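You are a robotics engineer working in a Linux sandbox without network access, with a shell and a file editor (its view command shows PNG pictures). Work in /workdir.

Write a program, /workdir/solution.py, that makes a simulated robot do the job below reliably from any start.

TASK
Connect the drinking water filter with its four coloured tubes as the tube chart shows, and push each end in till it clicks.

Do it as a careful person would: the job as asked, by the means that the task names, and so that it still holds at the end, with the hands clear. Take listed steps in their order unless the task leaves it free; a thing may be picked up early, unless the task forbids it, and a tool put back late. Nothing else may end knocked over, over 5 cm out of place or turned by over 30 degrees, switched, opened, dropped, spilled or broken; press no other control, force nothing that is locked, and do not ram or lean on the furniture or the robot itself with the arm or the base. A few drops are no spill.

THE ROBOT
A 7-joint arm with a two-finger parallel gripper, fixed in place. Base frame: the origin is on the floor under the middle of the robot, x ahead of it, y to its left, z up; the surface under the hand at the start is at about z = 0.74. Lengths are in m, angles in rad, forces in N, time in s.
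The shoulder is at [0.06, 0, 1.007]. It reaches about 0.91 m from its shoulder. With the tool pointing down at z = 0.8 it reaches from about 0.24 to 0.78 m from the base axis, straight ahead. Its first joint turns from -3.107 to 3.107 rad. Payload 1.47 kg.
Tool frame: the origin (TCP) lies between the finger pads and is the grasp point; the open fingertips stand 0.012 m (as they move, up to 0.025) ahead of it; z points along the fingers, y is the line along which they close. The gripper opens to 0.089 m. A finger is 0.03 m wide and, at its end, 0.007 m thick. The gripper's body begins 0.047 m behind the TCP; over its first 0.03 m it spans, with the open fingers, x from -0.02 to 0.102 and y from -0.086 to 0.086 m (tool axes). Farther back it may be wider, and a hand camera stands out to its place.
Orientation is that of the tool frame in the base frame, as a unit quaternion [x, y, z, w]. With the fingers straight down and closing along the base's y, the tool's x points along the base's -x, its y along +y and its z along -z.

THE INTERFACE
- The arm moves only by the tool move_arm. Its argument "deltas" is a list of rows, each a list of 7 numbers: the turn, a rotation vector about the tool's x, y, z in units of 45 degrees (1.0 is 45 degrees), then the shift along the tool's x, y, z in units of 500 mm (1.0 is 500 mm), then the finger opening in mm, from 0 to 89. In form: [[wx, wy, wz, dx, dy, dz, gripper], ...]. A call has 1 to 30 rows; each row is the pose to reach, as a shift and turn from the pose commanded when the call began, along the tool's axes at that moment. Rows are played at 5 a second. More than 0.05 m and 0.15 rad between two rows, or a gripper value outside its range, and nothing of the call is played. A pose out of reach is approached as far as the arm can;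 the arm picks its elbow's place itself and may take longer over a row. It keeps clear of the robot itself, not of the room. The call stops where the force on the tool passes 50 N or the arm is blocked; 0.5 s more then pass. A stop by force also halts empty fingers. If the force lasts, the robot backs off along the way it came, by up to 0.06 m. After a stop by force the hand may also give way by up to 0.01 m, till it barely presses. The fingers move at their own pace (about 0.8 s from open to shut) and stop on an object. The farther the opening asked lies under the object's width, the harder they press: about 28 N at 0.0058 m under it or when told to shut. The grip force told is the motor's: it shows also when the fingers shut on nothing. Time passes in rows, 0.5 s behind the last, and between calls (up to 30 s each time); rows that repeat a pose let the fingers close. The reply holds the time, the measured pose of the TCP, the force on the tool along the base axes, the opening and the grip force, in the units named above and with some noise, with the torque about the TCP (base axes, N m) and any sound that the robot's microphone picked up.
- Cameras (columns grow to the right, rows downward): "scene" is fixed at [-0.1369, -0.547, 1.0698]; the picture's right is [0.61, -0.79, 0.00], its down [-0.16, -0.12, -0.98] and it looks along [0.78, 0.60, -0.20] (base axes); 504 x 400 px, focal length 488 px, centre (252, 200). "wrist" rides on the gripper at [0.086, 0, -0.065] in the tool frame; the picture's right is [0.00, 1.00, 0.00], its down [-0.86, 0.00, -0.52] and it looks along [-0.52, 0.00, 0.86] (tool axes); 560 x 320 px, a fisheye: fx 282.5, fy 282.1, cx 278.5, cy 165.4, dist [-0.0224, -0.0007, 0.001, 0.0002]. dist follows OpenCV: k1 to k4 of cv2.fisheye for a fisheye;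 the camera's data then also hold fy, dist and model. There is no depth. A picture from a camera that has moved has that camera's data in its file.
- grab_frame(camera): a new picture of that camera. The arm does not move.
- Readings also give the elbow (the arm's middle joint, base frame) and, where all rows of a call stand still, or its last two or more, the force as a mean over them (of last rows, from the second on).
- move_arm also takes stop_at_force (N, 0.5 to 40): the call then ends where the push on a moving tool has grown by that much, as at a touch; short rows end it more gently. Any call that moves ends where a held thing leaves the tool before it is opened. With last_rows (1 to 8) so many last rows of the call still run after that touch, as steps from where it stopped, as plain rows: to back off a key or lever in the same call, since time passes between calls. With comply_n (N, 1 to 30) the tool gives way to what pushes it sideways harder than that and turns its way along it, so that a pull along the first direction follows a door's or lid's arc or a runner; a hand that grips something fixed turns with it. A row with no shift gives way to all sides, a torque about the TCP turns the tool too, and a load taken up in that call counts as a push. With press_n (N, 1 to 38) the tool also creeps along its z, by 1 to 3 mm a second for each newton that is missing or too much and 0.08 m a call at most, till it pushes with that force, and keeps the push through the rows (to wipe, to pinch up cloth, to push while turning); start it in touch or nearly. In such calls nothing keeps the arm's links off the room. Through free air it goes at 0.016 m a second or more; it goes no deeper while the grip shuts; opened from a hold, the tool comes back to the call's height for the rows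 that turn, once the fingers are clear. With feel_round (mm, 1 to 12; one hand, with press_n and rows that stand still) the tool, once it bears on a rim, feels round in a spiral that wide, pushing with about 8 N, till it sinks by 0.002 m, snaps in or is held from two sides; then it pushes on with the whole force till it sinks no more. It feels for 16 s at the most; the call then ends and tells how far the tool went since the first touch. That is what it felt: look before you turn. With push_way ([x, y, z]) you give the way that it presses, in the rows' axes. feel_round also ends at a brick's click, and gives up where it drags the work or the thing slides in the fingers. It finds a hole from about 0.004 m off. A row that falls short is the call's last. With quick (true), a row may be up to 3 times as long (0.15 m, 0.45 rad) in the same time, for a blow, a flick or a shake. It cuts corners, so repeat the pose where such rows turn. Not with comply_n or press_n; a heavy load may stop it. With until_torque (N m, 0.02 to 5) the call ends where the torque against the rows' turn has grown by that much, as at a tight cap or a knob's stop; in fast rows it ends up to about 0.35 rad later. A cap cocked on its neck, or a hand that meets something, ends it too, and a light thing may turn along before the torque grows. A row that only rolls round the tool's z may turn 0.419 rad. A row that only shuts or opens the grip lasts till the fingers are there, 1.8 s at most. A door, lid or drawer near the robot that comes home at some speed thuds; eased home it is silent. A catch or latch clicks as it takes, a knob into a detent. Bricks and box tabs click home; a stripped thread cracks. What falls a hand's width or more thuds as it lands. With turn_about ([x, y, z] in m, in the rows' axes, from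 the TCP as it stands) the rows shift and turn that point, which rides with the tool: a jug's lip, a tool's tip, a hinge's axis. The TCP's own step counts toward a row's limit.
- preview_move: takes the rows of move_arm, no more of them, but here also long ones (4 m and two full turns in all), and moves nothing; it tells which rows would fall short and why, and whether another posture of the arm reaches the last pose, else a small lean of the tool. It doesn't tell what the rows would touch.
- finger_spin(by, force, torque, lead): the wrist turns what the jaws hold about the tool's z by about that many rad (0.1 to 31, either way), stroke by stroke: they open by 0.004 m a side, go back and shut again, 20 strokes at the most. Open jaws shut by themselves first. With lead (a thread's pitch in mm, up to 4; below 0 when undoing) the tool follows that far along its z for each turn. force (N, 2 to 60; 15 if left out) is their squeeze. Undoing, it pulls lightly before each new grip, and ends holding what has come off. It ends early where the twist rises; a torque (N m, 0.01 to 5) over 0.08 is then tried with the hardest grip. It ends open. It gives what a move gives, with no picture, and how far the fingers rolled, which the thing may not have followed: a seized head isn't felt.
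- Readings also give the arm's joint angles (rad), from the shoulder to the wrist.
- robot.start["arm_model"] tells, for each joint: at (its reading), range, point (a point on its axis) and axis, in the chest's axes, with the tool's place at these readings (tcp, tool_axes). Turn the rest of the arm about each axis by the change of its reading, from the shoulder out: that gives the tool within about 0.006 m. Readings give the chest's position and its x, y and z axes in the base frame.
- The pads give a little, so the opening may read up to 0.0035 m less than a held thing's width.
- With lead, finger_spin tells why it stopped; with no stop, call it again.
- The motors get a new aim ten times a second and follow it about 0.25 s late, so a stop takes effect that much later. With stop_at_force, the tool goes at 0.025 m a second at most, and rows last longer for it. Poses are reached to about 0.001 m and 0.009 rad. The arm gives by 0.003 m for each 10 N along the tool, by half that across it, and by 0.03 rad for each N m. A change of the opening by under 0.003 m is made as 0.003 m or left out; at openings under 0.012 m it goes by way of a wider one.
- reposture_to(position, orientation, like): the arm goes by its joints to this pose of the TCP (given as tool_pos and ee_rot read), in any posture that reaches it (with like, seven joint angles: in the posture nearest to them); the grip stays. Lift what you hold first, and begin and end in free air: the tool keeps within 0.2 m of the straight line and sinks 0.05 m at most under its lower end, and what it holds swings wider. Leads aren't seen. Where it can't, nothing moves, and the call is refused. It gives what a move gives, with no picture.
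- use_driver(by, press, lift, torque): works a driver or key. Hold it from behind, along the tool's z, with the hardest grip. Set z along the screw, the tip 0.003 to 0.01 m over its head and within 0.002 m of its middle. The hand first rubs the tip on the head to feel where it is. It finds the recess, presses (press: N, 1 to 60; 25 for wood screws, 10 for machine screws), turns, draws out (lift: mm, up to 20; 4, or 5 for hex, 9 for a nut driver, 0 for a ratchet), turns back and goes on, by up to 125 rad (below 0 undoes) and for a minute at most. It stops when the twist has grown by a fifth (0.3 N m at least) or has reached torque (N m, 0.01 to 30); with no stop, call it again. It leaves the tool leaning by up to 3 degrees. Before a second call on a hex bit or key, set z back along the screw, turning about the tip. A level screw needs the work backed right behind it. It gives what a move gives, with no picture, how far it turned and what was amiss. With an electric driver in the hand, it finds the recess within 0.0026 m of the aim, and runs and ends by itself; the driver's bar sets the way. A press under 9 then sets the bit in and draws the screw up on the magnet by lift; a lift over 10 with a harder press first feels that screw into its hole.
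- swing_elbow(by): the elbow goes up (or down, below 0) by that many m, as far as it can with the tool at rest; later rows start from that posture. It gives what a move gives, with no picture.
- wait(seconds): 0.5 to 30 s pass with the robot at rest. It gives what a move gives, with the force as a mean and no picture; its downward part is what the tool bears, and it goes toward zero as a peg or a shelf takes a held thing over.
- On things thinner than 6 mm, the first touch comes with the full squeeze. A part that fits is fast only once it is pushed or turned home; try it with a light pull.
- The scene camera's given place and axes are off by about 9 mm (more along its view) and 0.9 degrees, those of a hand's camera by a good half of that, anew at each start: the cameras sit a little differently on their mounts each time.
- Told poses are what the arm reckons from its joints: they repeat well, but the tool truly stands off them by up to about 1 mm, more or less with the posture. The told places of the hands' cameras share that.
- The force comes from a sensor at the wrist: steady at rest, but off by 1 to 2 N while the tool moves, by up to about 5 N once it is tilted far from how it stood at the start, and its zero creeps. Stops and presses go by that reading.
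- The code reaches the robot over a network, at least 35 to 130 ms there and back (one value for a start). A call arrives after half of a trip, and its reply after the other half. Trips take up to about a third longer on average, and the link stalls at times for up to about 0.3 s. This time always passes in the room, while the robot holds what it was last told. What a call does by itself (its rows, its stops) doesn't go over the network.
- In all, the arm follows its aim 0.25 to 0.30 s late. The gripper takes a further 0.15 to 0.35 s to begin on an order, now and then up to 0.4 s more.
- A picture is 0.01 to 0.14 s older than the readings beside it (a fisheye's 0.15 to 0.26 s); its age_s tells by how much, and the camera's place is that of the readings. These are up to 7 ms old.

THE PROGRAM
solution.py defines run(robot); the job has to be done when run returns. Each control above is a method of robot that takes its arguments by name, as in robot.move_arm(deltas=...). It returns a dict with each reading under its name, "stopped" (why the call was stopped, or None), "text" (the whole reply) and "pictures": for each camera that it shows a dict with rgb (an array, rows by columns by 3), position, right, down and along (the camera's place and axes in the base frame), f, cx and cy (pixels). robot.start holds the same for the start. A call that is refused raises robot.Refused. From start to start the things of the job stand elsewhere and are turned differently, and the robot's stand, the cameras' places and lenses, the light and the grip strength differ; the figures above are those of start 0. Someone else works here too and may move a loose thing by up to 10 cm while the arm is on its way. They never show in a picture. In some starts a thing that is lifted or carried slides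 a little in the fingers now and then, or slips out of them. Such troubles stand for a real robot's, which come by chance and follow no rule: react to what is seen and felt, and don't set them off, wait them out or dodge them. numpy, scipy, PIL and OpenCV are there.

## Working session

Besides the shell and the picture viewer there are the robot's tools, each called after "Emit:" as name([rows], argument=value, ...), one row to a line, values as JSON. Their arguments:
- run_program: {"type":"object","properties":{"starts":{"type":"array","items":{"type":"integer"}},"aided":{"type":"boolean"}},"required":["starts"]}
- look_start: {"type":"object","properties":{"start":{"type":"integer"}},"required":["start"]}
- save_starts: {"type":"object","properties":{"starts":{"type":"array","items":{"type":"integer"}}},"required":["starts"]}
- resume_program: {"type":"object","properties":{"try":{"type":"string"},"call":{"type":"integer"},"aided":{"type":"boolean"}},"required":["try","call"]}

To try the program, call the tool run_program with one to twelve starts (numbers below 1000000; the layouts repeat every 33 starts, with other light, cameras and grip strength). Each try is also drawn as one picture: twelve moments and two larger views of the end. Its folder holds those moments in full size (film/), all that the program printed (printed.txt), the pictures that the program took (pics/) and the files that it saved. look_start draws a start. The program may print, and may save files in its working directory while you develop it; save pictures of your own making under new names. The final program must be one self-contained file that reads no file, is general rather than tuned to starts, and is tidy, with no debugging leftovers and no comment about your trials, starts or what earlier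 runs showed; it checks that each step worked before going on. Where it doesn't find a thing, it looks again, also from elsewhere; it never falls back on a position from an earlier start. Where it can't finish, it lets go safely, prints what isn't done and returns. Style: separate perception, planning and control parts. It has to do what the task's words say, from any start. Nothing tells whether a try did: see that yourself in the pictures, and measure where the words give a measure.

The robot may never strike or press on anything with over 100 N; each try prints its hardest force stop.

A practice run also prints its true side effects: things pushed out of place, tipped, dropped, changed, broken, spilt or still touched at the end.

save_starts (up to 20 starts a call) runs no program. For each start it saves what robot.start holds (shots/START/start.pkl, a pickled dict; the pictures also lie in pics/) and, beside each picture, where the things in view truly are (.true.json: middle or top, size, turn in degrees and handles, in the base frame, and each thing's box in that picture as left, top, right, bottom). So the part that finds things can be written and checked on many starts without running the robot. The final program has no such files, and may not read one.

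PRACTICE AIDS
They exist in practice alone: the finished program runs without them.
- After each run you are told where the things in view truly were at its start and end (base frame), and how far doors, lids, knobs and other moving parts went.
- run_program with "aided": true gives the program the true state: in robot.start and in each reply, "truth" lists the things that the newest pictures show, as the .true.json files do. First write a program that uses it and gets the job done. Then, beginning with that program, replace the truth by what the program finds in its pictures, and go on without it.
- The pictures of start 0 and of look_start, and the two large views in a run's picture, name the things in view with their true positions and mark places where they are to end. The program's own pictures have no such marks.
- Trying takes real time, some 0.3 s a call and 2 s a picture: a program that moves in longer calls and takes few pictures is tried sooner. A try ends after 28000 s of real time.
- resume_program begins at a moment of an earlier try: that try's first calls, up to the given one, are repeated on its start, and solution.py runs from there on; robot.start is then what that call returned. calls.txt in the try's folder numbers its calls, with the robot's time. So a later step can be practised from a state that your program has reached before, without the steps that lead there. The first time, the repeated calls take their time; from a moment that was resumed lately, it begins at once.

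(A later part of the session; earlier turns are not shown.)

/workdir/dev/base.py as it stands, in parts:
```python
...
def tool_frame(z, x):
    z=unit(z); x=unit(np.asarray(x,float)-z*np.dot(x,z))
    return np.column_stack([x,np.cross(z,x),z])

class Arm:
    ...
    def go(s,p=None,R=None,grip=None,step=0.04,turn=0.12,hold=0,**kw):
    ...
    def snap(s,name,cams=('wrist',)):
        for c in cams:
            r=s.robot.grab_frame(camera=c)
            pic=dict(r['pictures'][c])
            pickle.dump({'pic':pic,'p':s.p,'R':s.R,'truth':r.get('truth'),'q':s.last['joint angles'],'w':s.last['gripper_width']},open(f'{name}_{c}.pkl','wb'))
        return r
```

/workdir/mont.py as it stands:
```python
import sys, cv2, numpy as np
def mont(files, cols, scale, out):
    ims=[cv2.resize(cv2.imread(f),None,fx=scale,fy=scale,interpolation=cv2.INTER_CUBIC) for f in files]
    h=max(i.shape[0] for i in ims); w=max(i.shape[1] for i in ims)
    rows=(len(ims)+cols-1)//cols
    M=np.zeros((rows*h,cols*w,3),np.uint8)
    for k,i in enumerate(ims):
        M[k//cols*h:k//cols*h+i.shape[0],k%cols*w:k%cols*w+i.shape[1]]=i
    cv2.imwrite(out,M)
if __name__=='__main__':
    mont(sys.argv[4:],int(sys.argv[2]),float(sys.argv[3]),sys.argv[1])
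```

View /workdir/viz/a.png

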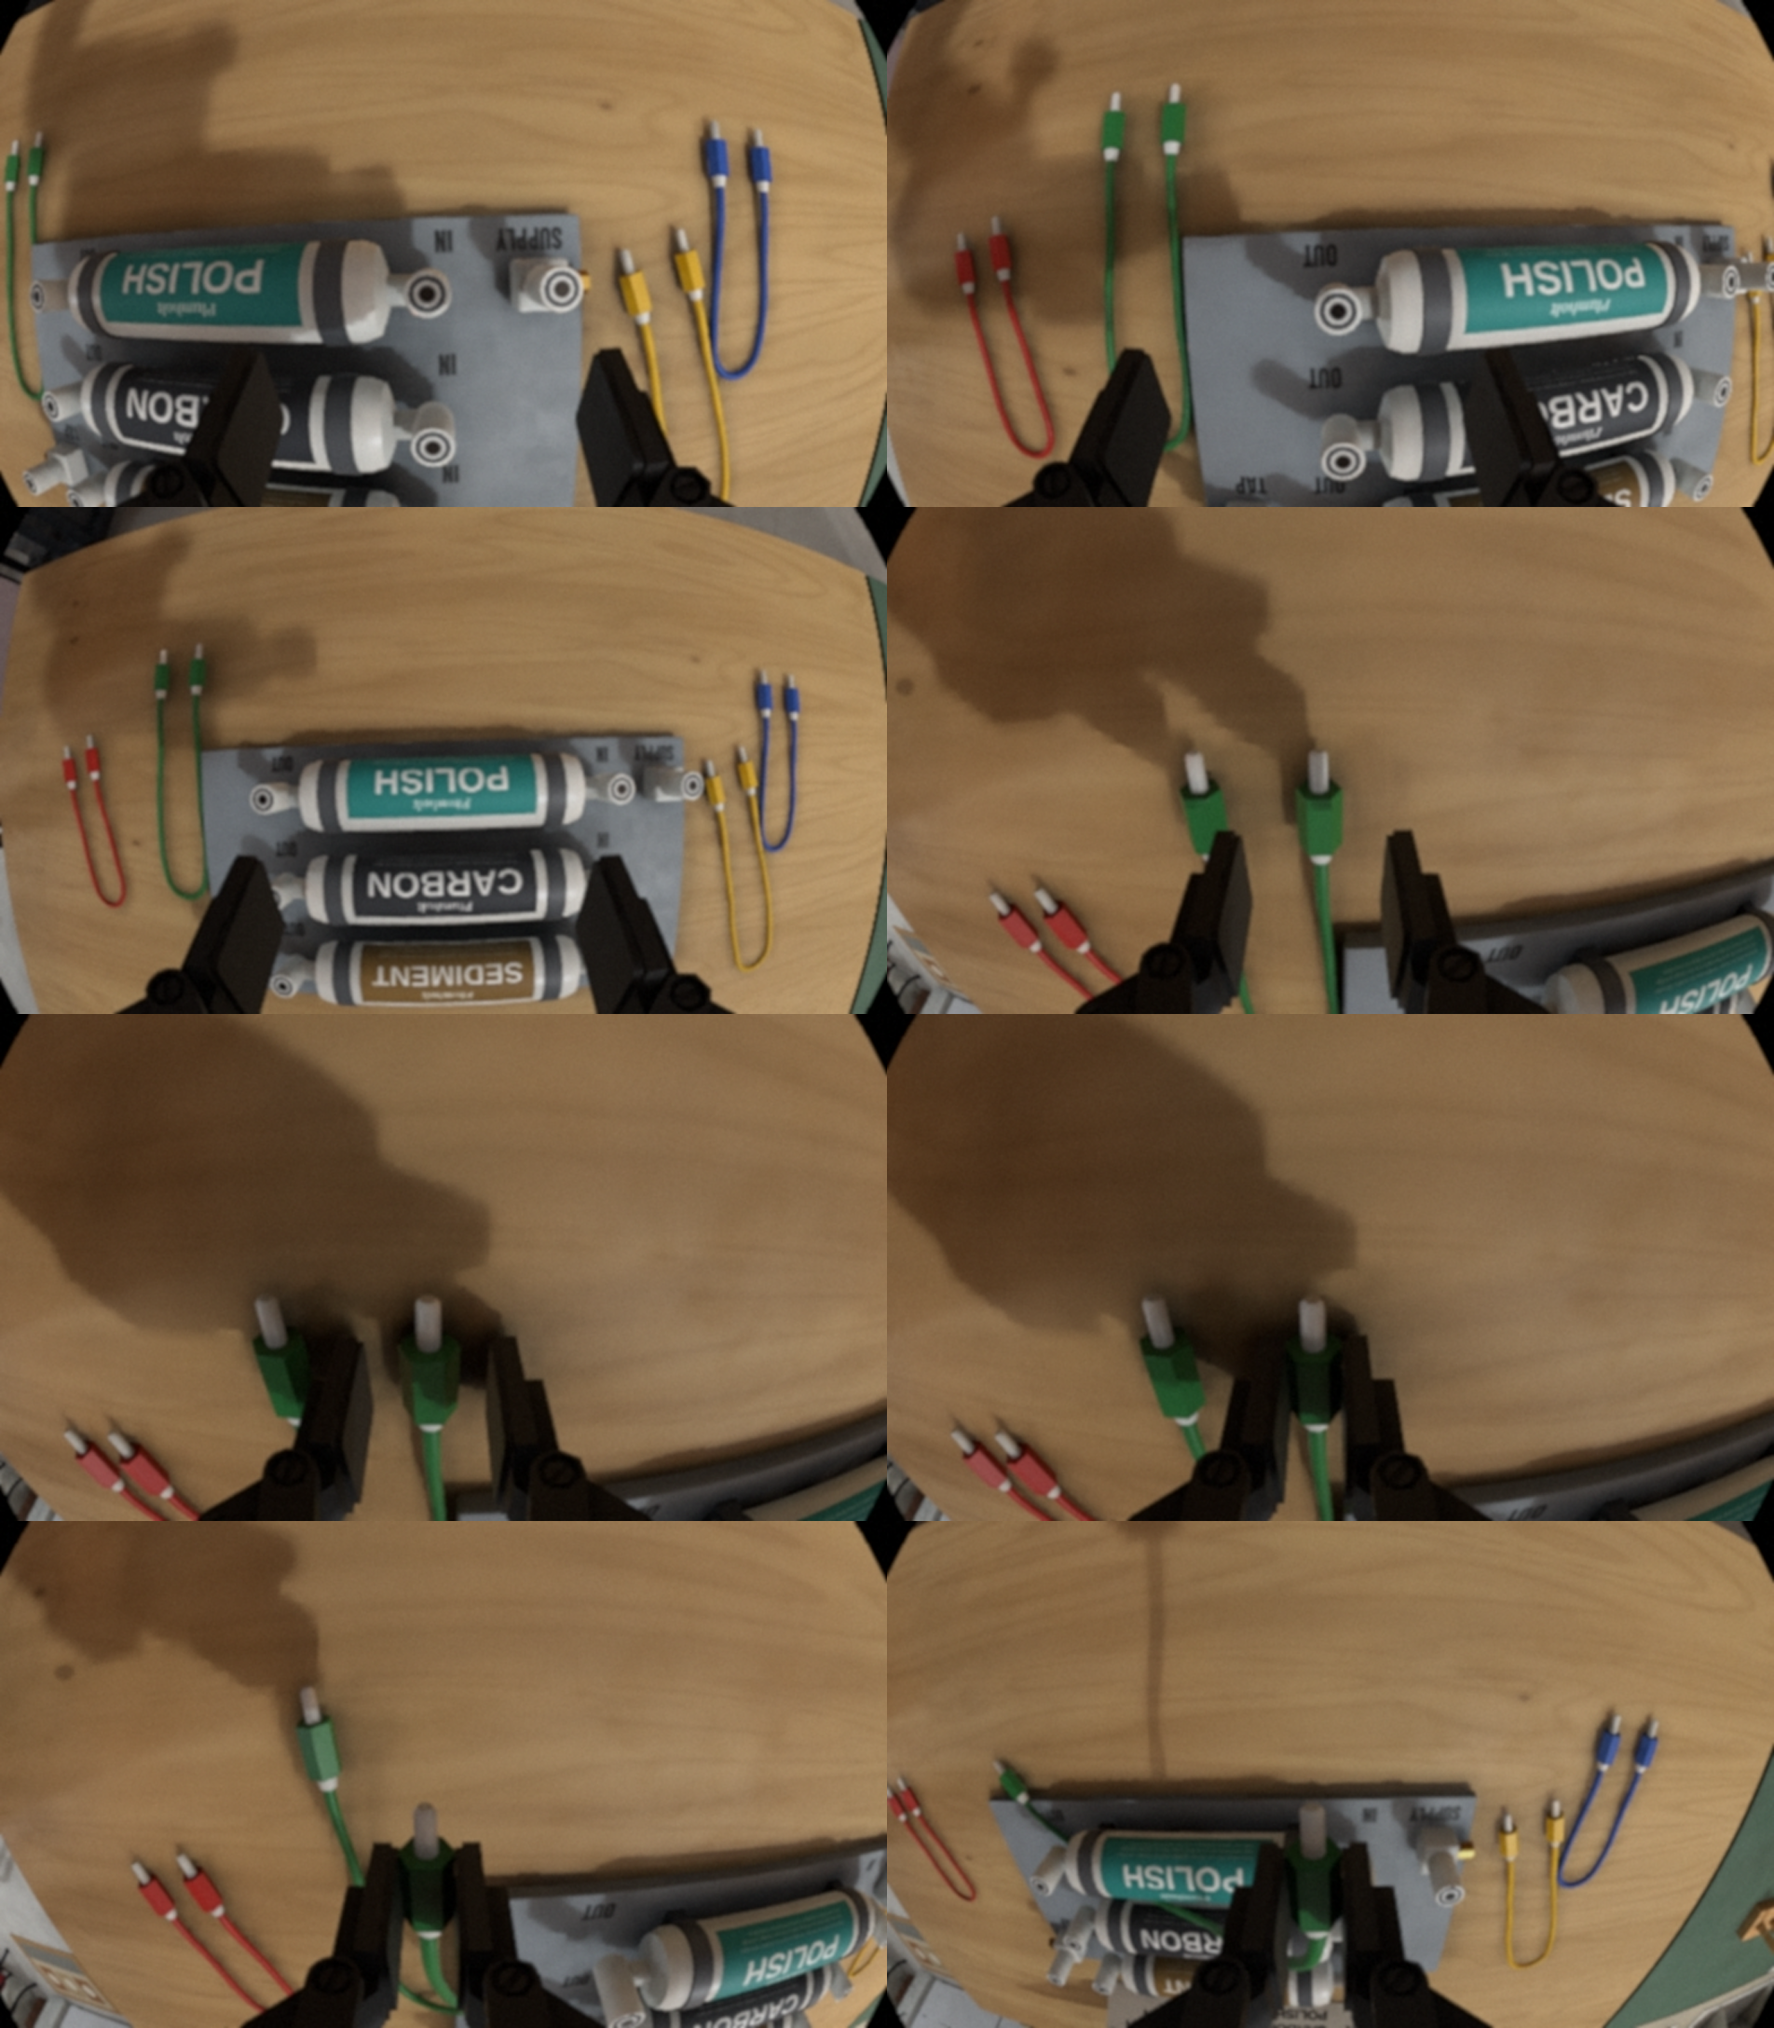

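```bash
cd /workdir; cat > dev/e2.py <<'E'
CAM=np.array([0.086,0,-0.065]); LOOK=np.array([-0.52,0,0.855])
def view(a,target,dist,az,tilt,**kw):
    # tool x azimuth az; camera axis tilted by tilt from vertical (towards -x_tool)
    h=np.array([np.cos(az),np.sin(az),0]); t=np.radians(31.3)-tilt
    z=np.array([0,0,-np.cos(t)])+h*np.sin(t); R=tool_frame(z,h)
    p=np.asarray(target)-R@LOOK*dist-R@CAM
    return a.go(p,R,hold=1,**kw)
def run(robot):
    a=Arm(robot)
    T=robot.start['truth']
    down=np.array([0,0,-1.])
    f=np.array([0.552,0.044,0.816])
    k=0
    for (dx,dy,dist,az,tilt) in [(0,0,0.28,170,25),(0,0.14,0.2,150,25),(0,0.14,0.2,90,20),(0,0.14,0.22,20,0),(0,0,0.3,0,0),(0,-0.14,0.22,-30,0),(0,-0.14,0.2,-90,30),(0,-0.14,0.2,-150,35)]:
        view(a,f+[dx,dy,0],dist,np.radians(az),np.radians(tilt)); a.snap('c%d'%k); k+=1
    e=[t for t in T if t['name']=='red tube end'][0]
    c=np.array(e['centre']); yaw=np.radians(e['yaw']-90); d=np.array([np.cos(yaw),np.sin(yaw),0])
    R=tool_frame(down,d)
    a.go(c+[0,0,0.2],R,grip=35)
    a.go(c+[0,0,0.02]-d*0.008,R,grip=35)
    r=a.go(grip=0,hold=5)
    a.go(c+[0,0,0.15],R); a.snap('e4',('scene',))
    a.go(c+[0,0,0.25],R); a.snap('e5',('scene',))
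    a.go(c+[-0.1,0,0.36],R); a.snap('e6',('scene',))
    a.go([0.35,-0.3,1.1],tool_frame(down,[0,-1,0])); a.snap('e7',('scene',))
    a.go([0.30,-0.3,1.1],tool_frame([0,0.7,-0.7],[0,-1,0])); a.snap('e8',('scene',))
    a.go([0.30,-0.3,0.95],tool_frame([0.5,0.7,-0.2],[0,0,-1])); a.snap('e9',('scene',))
E
cat dev/base.py dev/e2.py > solution.py
```

```text
(no output)
```

Emit:
run_program(starts=[0], aided=true)

```text
start 0: the program ran to its end; ended at 36 s after 31 calls; force stops 0; side effects: purifier red tube a is still touched; picture: runs/005_start0/film.png
truly, at the start (base frame, m): red tube middle [0.707, -0.275, 0.744]; red tube end middle [0.609, -0.3, 0.747], turned -63.0 degrees; red tube end middle [0.629, -0.339, 0.747], turned -63.0 degrees; yellow tube middle [0.745, 0.319, 0.746]; yellow tube end middle [0.623, 0.365, 0.748], turned -100.0 degrees; yellow tube end middle [0.616, 0.319, 0.748], turned -103.0 degrees; green tube middle [0.618, -0.199, 0.744]; green tube end middle [0.486, -0.211, 0.747], turned -61.0 degrees; green tube end middle [0.507, -0.25, 0.747], turned -61.0 degrees; blue tube middle [0.561, 0.492, 0.744]; blue tube end middle [0.461, 0.481, 0.747], turned -71.0 degrees; blue tube end middle [0.475, 0.44, 0.747], turned -71.0 degrees; drinking water filter middle [0.552, 0.044, 0.778], turned -89.0 degrees; tube chart middle [0.843, 0.081, 0.873], turned -91.0 degrees
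truly, at the end (base frame, m): red tube middle [0.36, -0.271, 1.015]; red tube end middle [0.308, -0.287, 0.939], turned -30.0 degrees; red tube end middle [0.353, -0.282, 0.909], turned -24.0 degrees; yellow tube middle [0.745, 0.319, 0.746]; yellow tube end middle [0.623, 0.365, 0.748], turned -100.0 degrees; yellow tube end middle [0.616, 0.319, 0.748], turned -103.0 degrees; green tube middle [0.618, -0.199, 0.744]; green tube end middle [0.486, -0.211, 0.747], turned -61.0 degrees; green tube end middle [0.507, -0.25, 0.747], turned -61.0 degrees; blue tube middle [0.561, 0.492, 0.744]; blue tube end middle [0.461, 0.481, 0.747], turned -71.0 degrees; blue tube end middle [0.475, 0.44, 0.747], turned -71.0 degrees
go t=1.2 [0.5127 0.0512 0.9963] err [0.2 0.2 0.4] 0.006 F [0.1, -0.1, 0.3] w 0.0887 0.1 None
go t=2.8 [0.5457 0.1882 0.9229] err [-0.9  1.1 -0.4] 0.009 F [0.4, -0.1, 0.2] w 0.0887 0.0 None
go t=5.4 [0.5514 0.1801 0.9237] err [-0.6 -0.8  0.2] 0.006 F [-0.2, -0.3, 0.4] w 0.0887 0.0 None
go t=8.4 [0.5154 0.1709 0.9368] err [0.7 0.5 0.9] 0.006 F [-1.2, 1.1, 0.3] w 0.0887 0.0 None
go t=10.1 [0.5121 0.0434 1.0156] err [-0.2 -0.6 -0.4] 0.005 F [-1.0, 1.2, 0.1] w 0.0887 0.0 None
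go t=11.9 [ 0.5185 -0.0759  0.9353] err [ 0.9  0.3 -0.6] 0.002 F [-1.1, 0.8, -0.4] w 0.0887 0.1 None
go t=14.7 [ 0.5516 -0.1109  0.9228] err [-0.4  0.7  0.4] 0.008 F [-0.1, 0.0, -0.1] w 0.0887 0.0 None
go t=17.3 [ 0.5309 -0.1091  0.9205] err [ 0.4 -0.7 -0.1] 0.006 F [-0.2, -0.1, 0.0] w 0.0887 0.0 None
go t=19.3 [ 0.6096 -0.2989  0.9464] err [ 0.6  1.1 -0.6] 0.009 F [-0.2, -0.2, 0.0] w 0.0347 0.1 None
go t=20.9 [ 0.6176 -0.2977  0.768 ] err [ 1.5 -1.3  1. ] 0.007 F [0.4, -0.3, 0.8] w 0.0347 0.1 None
go t=23.3 [ 0.6158 -0.2975  0.7675] err [-1.8  0.2 -0.5] 0.003 F [-0.3, 0.0, 0.1] w 0.0167 27.8 None
go t=24.6 [ 0.609  -0.3007  0.8967] err [ 0.  -0.7 -0.3] 0.006 F [0.2, -0.1, -0.6] w 0.0167 27.4 None
go t=25.9 [ 0.6095 -0.2991  0.9974] err [0.5 0.9 0.4] 0.004 F [0.1, 0.2, -0.5] w 0.0167 28.4 None
go t=28.1 [ 0.5092 -0.2996  1.106 ] err [ 0.2  0.4 -1. ] 0.004 F [-0.2, -0.1, -0.3] w 0.0167 27.8 None
go t=30.8 [ 0.3498 -0.2992  1.1005] err [-0.2  0.8  0.5] 0.003 F [-0.1, -0.1, -0.2] w 0.0167 27.8 None
go t=32.9 [ 0.3008 -0.2997  1.0998] err [ 0.8  0.3 -0.2] 0.004 F [0.5, 0.7, 1.0] w 0.0167 27.9 None
go t=35.6 [ 0.2984 -0.3012  0.9498] err [-1.6 -1.2 -0.2] 0.005 F [-1.4, 2.0, 1.7] w 0.0167 27.9 None
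```

```bash
cd /workdir; python3 mont.py viz/a.png 3 1 runs/005_start0/pics/0[1-9]*_scene.png; python3 mont.py viz/b.png 3 1 runs/005_start0/pics/*_wrist.png
```

```text
(no output)
```

View /workdir/viz/a.png

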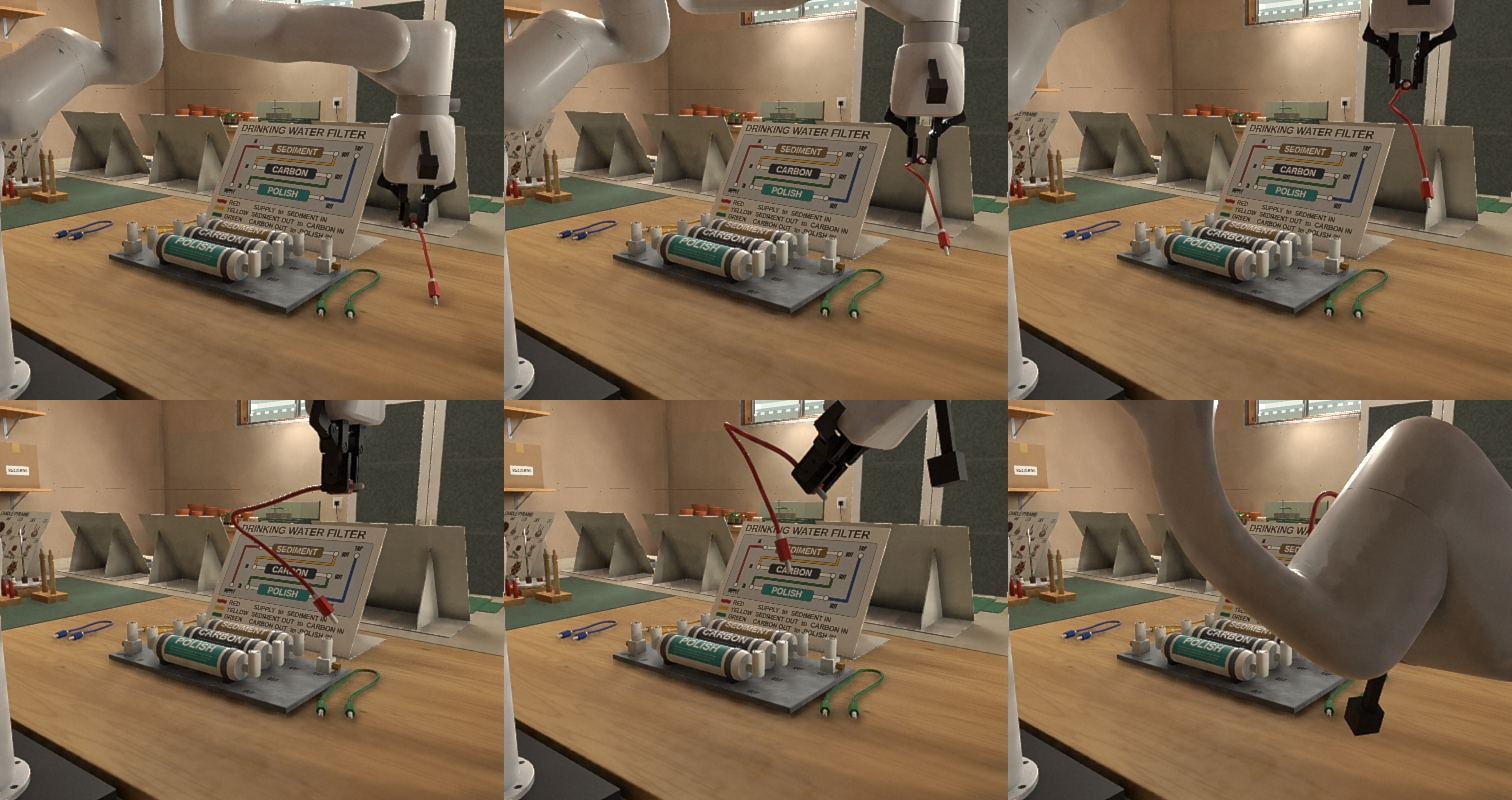

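View /workdir/viz/b.png

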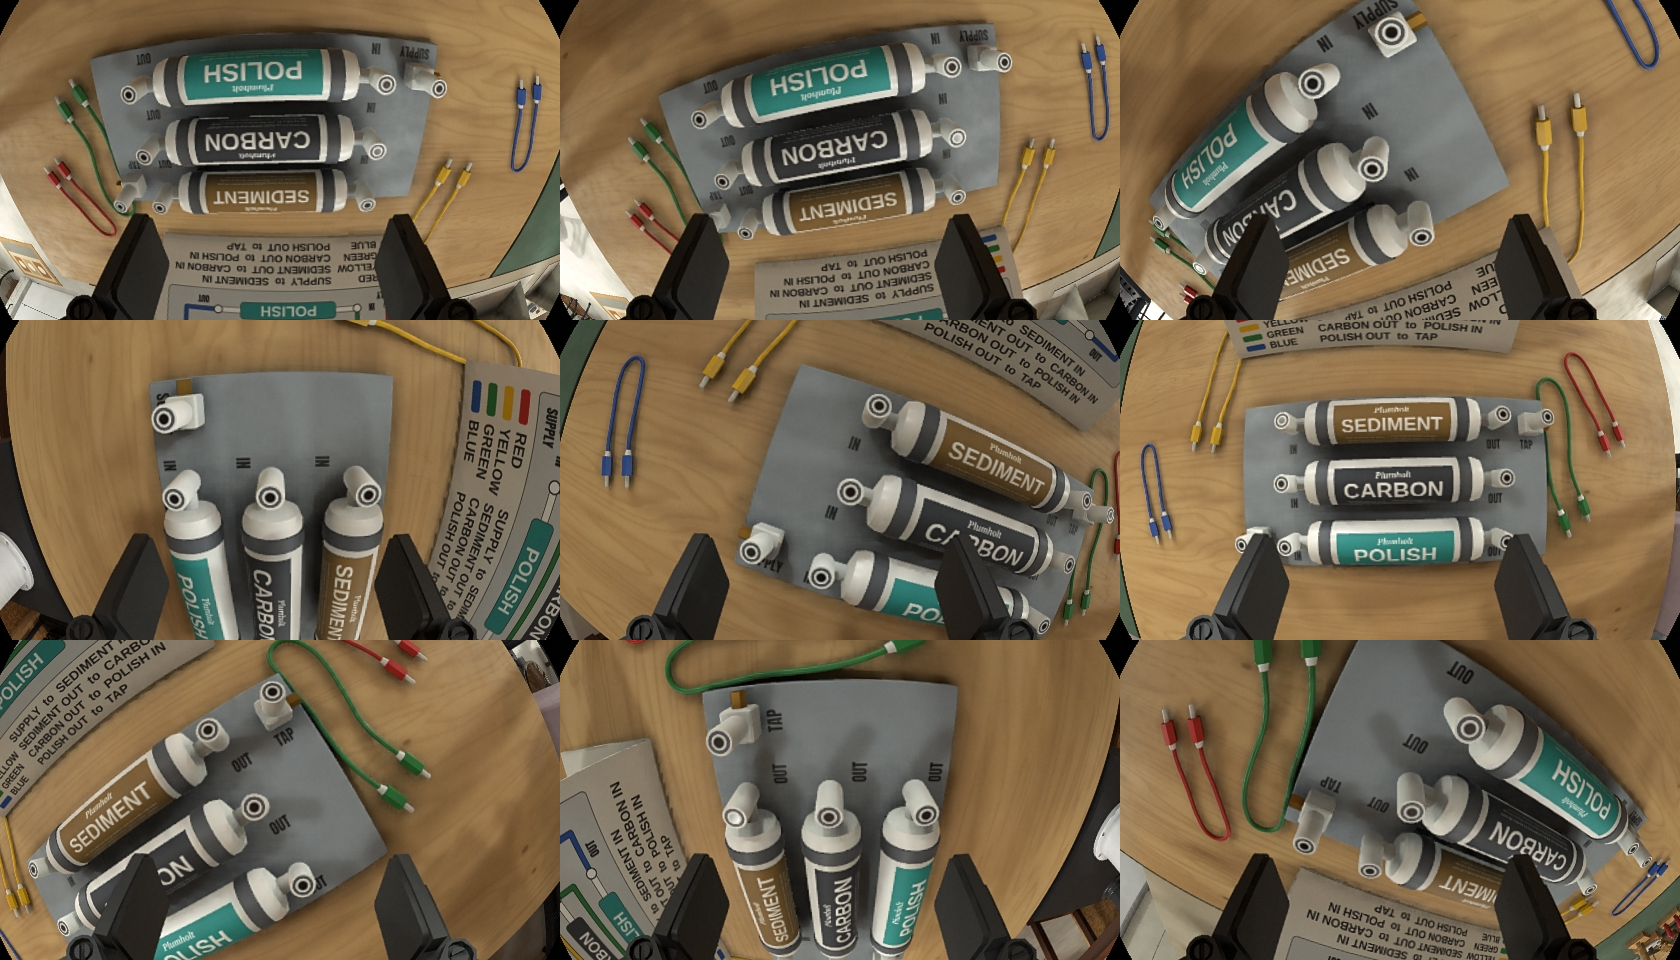

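```bash
cd /workdir; cat > dev/cam.py <<'E'
import numpy as np, cv2, pickle
from scipy.spatial.transform import Rotation as Rot
class View:
    def __init__(s,pic,corr=None):
        s.pic=pic; s.rgb=pic['rgb']
        s.R0=np.column_stack([pic['right'],pic['down'],pic['along']]).astype(float)
        u,_,vt=np.linalg.svd(s.R0); s.R0=u@vt
        s.p0=np.array(pic['position'],float)
        s.f=np.array([pic['f'],pic.get('fy',pic['f'])]); s.c=np.array([pic['cx'],pic['cy']])
        s.k=pic.get('dist'); s.set(np.zeros(6) if corr is None else corr)
    def set(s,c):
        s.p=s.p0+s.R0@c[:3]; s.R=s.R0@Rot.from_rotvec(c[3:]).as_matrix()
    def project(s,P):
        q=(np.asarray(P)-s.p)@s.R
        if s.k is None: return q[...,:2]/q[...,2:]*s.f+s.c
        r=np.hypot(q[...,0],q[...,1])+1e-12; t=np.arctan2(r,q[...,2]); t2=t*t; k=s.k
        d=t*(1+t2*(k[0]+t2*(k[1]+t2*(k[2]+t2*k[3]))))
        return q[...,:2]*(d/r)[...,None]*s.f+s.c
    def ray(s,uv):
        m=(np.asarray(uv,float)-s.c)/s.f
        if s.k is None: v=np.concatenate([m,np.ones_like(m[...,:1])],-1); v/=np.linalg.norm(v,axis=-1,keepdims=True); return v@s.R.T
        d=np.linalg.norm(m,axis=-1)+1e-12; t=d.copy(); k=s.k
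        for _ in range(8):
            t2=t*t; t=d/(1+t2*(k[0]+t2*(k[1]+t2*(k[2]+t2*k[3]))))
        v=np.concatenate([m*(np.sin(t)/d)[...,None],np.cos(t)[...,None]],-1)
        return v@s.R.T
    def on_plane(s,uv,z):
        r=s.ray(uv); return s.p+r*((z-s.p[2])/r[...,2])[...,None]
    def sample(s,P,img=None):
        uv=s.project(P).astype(np.float32)
        return cv2.remap(s.rgb if img is None else img,uv[...,0],uv[...,1],cv2.INTER_CUBIC)
    def plan(s,x0,x1,y0,y1,z,res,img=None):
        X,Y=np.meshgrid(np.arange(x0,x1,res),np.arange(y0,y1,res),indexing='ij')
        return s.sample(np.stack([X,Y,np.full_like(X,z)],-1),img)
E
cat > t1.py <<'E'
import sys; sys.path.insert(0,'dev')
from cam import *
D=[pickle.load(open(f'runs/005_start0/c{k}_wrist.pkl','rb')) for k in range(8)]
V=[View(d['pic']) for d in D]
for d,v in zip(D,V): print(d['R'].T@(v.p0-d['p']), np.round(d['R'].T@v.R0[:,2],4), d['pic']['age_s'])
ims=[v.plan(0.43,0.68,-0.2,0.29,0.816,0.0007) for v in V[:6]]
cv2.imwrite('viz/a.png',np.vstack([np.hstack(ims[i:i+2]) for i in (0,2,4)])[...,::-1])
c=V[2].rgb[130:200,235:315]; c2=V[6].rgb[130:205,225:300]
cv2.imwrite('viz/b.png',np.hstack([cv2.resize(x,(560,560),interpolation=cv2.INTER_CUBIC) for x in (c,c2,V[1].rgb[5:65,240:300])])[...,::-1])
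E
python3 t1.py
```

```text
[ 8.76114521e-02 -7.34243038e-05 -6.52873501e-02] [-0.5169  0.001   0.8561] 0.206
[ 0.08739741 -0.00051146 -0.06514553] [-5.174e-01  1.000e-04  8.558e-01] 0.197
[ 0.08717122  0.00011049 -0.06511272] [-5.164e-01  3.000e-04  8.563e-01] 0.21
[ 0.08732215  0.00018146 -0.06509331] [-0.5175  0.      0.8557] 0.194
[ 0.08762904 -0.00018858 -0.06511471] [-5.171e-01 -5.000e-04  8.559e-01] 0.218
[ 0.08733554  0.0002422  -0.06550194] [-5.158e-01 -1.000e-04  8.567e-01] 0.22
[ 8.75162771e-02  2.07622776e-05 -6.53027627e-02] [-5.159e-01 -6.000e-04  8.566e-01] 0.223
[ 0.08735672  0.00014856 -0.06525567] [-5.159e-01 -3.000e-04  8.566e-01] 0.217
```

View /workdir/viz/a.png

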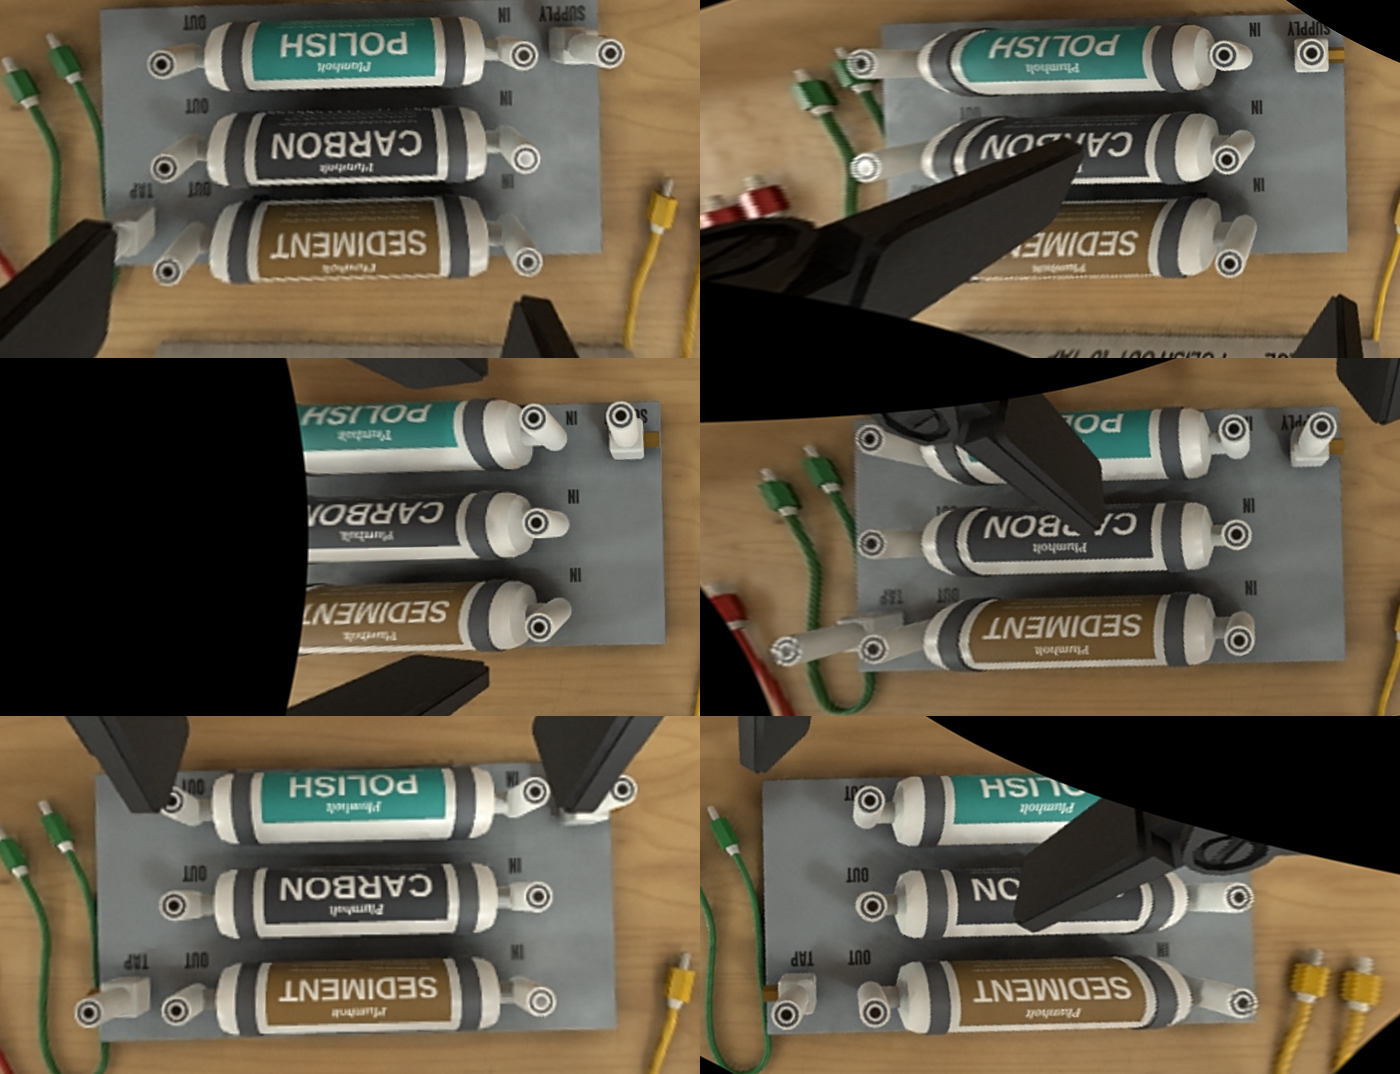

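View /workdir/viz/b.png

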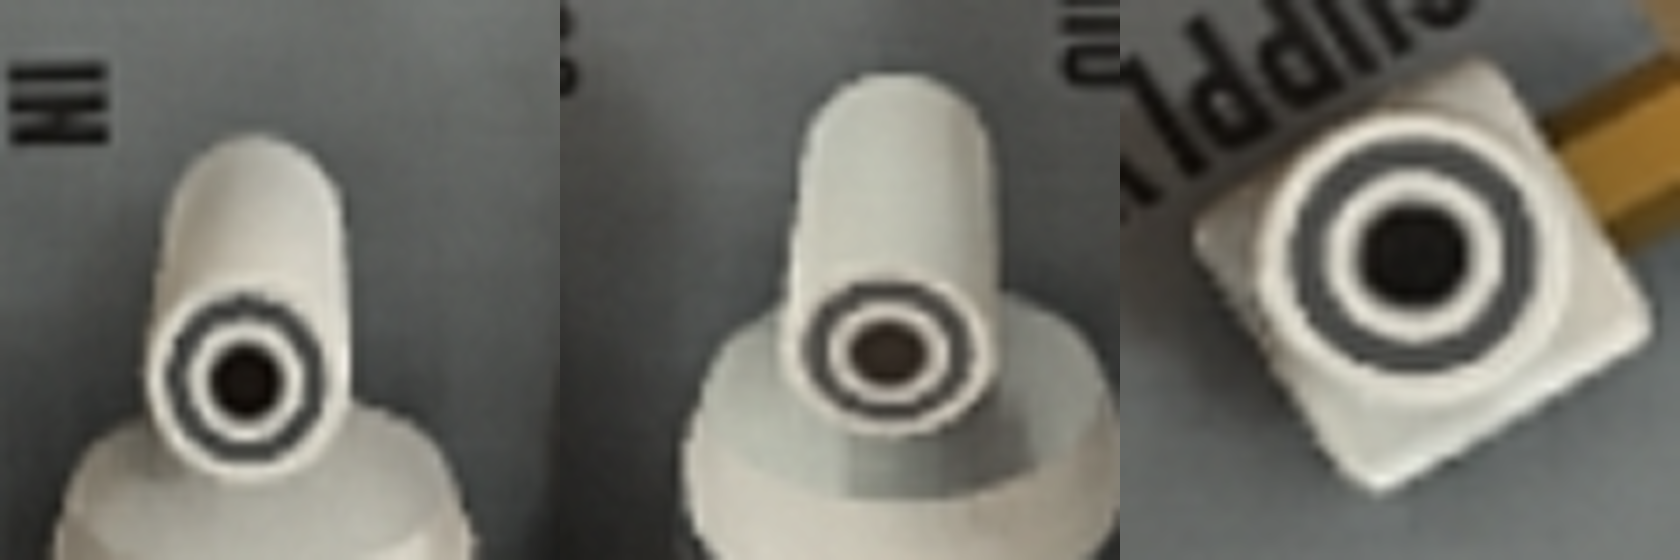

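```bash
cd /workdir; cat > t2.py <<'E'
import sys; sys.path.insert(0,'dev')
from cam import *
from scipy.optimize import least_squares
D=[pickle.load(open(f'runs/005_start0/c{k}_wrist.pkl','rb')) for k in range(8)]
V=[View(d['pic']) for d in D]
res=0.0004
g=np.arange(-25,26)*res; r=np.hypot(*np.meshgrid(g,g))
T=np.where((r>0.0056)&(r<0.008),0.3,1.0).astype(np.float32); T[r<0.0036]=0.2; T=cv2.GaussianBlur(T,(0,0),1.2); M=((r>0.0036)&(r<0.0092)).astype(np.float32)
def ring(v,P,rad=0.012):
    n=int(rad/res)+25; g=np.arange(-n,n+1)*res; X,Y=np.meshgrid(P[0]+g,P[1]+g,indexing='ij')
    im=v.sample(np.stack([X,Y,np.full_like(X,P[2])],-1)).astype(np.float32).mean(-1)
    s=np.nan_to_num(cv2.matchTemplate(im,T,cv2.TM_CCOEFF_NORMED,mask=M),posinf=0,neginf=0)
    i,j=np.unravel_index(s[1:-1,1:-1].argmax(),s[1:-1,1:-1].shape); i+=1;j+=1
    di=0.5*(s[i-1,j]-s[i+1,j])/(s[i-1,j]-2*s[i,j]+s[i+1,j]-1e-9); dj=0.5*(s[i,j-1]-s[i,j+1])/(s[i,j-1]-2*s[i,j]+s[i,j+1]-1e-9)
    return np.array([P[0]+(i+di+25-n)*res,P[1]+(j+dj+25-n)*res,P[2]]),s[i,j]
L=np.array([[-.072,.19],[-.072,.128],[0,.128],[.072,.128],[-.072,-.128],[0,-.128],[.072,-.128],[.072,-.19]])
P=np.c_[L+[0.552,0.044],np.full(8,0.816)]
c=np.zeros(6)
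for it in range(3):
    obs=[]
    for k,v in enumerate(V):
        v.set(c)
        for i in range(8):
            Q,s=ring(v,P[i],0.012 if it==0 else 0.004)
            if s>0.7 and (v.p-Q)[2]/np.linalg.norm(v.p-Q)>0.6: obs.append((k,i,v.project(Q),s))
    def f(x):
        for v in V: v.set(x[:6])
        Q=x[6:].reshape(8,3)
        return np.concatenate([V[k].project(Q[i])-uv for k,i,uv,s in obs]+[x[:3]/0.005*0.2,x[3:6]/0.009*0.2,(Q[:,2]-Q[:,2].mean())*300])
    o=least_squares(f,np.r_[c,P.ravel()],loss='soft_l1',f_scale=0.5,x_scale=0.001); c=o.x[:6]; P=o.x[6:].reshape(8,3)
    print(len(obs),np.round(c*1000,2),np.sqrt(np.mean(o.fun[:2*len(obs)]**2)))
print(np.round(P,4))
for (k,i,uv,s),e in zip(obs,o.fun.reshape(-1,2)): print(k,i,np.round(e,2),round(float(s),2),end=' | ')
m=P.mean(0); a=(P[1:4].mean(0)-P[4:7].mean(0)); yaw=np.arctan2(-a[0],a[1]); print(m,np.degrees(yaw))
print(np.round(Rot.from_rotvec([0,0,-yaw]).apply(P-m),4))
C=np.linalg.inv(o.jac.T@o.jac)*0.3**2; print(np.sqrt(np.diag(C))[:9]*1000)
E
python3 t2.py
```

```text
35 [ 3.46  4.3   5.41 -8.92  2.76  1.05] 0.19563046053022723
42 [ 3.42  4.39  5.28 -8.82  2.88  0.74] 0.19822779740307986
42 [ 3.42  4.39  5.28 -8.81  2.9   0.75] 0.19795511247517955
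[[ 0.4757  0.2274  0.817 ]
 [ 0.4772  0.1675  0.8169]
 [ 0.549   0.1693  0.8169]
 [ 0.6209  0.1711  0.8169]
 [ 0.483  -0.0823  0.8167]
 [ 0.5551 -0.0805  0.8166]
 [ 0.6271 -0.0787  0.8167]
 [ 0.6287 -0.1388  0.8166]]
0 0 [0.03 0.26] 0.9 | 0 1 [-0.01  0.16] 0.89 | 0 2 [-0.02  0.17] 0.92 | 0 3 [-0.06  0.17] 0.84 | 0 4 [-0.02 -0.36] 0.88 | 0 5 [ 0.07 -0.23] 0.85 | 0 6 [ 0.15 -0.14] 0.81 | 1 0 [-0.12 -0.11] 0.9 | 1 1 [-0.04 -0.13] 0.91 | 1 2 [ 0.08 -0.07] 0.9 | 1 3 [ 0.14 -0.1 ] 0.88 | 2 0 [-0.43 -0.25] 0.89 | 2 1 [-0.36 -0.11] 0.9 | 2 2 [-0.23 -0.12] 0.89 | 2 3 [-0.06 -0.11] 0.91 | 3 0 [ 0.53 -0.3 ] 0.91 | 3 1 [ 0.47 -0.32] 0.89 | 3 2 [ 0.51 -0.27] 0.89 | 3 3 [ 0.44 -0.06] 0.87 | 3 4 [-0.04 -0.01] 0.85 | 3 5 [-0.01 -0.09] 0.83 | 3 6 [-0.03 -0.12] 0.79 | 4 1 [-0.1   0.06] 0.91 | 4 2 [-0.1   0.06] 0.89 | 4 3 [-0.09 -0.02] 0.93 | 4 5 [0.01 0.22] 0.9 | 4 6 [0.09 0.08] 0.89 | 4 7 [0.05 0.1 ] 0.88 | 5 2 [0.12 0.23] 0.89 | 5 3 [0.12 0.28] 0.8 | 5 4 [ 0.33 -0.01] 0.87 | 5 5 [0.23 0.09] 0.87 | 5 6 [0.22 0.19] 0.88 | 5 7 [0.03 0.23] 0.86 | 6 4 [-0.27  0.28] 0.88 | 6 5 [-0.33  0.17] 0.88 | 6 6 [-0.2   0.16] 0.89 | 6 7 [-0.33  0.07] 0.87 | 7 4 [-0.1   0.04] 0.9 | 7 5 [-0.1   0.05] 0.88 | 7 6 [-0.12  0.05] 0.87 | 7 7 [-0.04 -0.1 ] 0.88 | [0.5520856  0.04437191 0.81677927] 1.3779841098225967
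[[-7.190e-02  1.848e-01  2.000e-04]
 [-7.190e-02  1.249e-01  1.000e-04]
 [-0.000e+00  1.250e-01  1.000e-04]
 [ 7.190e-02  1.250e-01  1.000e-04]
 [-7.210e-02 -1.249e-01 -1.000e-04]
 [-0.000e+00 -1.249e-01 -2.000e-04]
 [ 7.210e-02 -1.249e-01 -1.000e-04]
 [ 7.220e-02 -1.849e-01 -2.000e-04]]
[0.19391023 0.32159205 0.39299226 1.17918286 0.72232711 0.58551371
 0.18602874 0.17229779 0.5528211 ]
```

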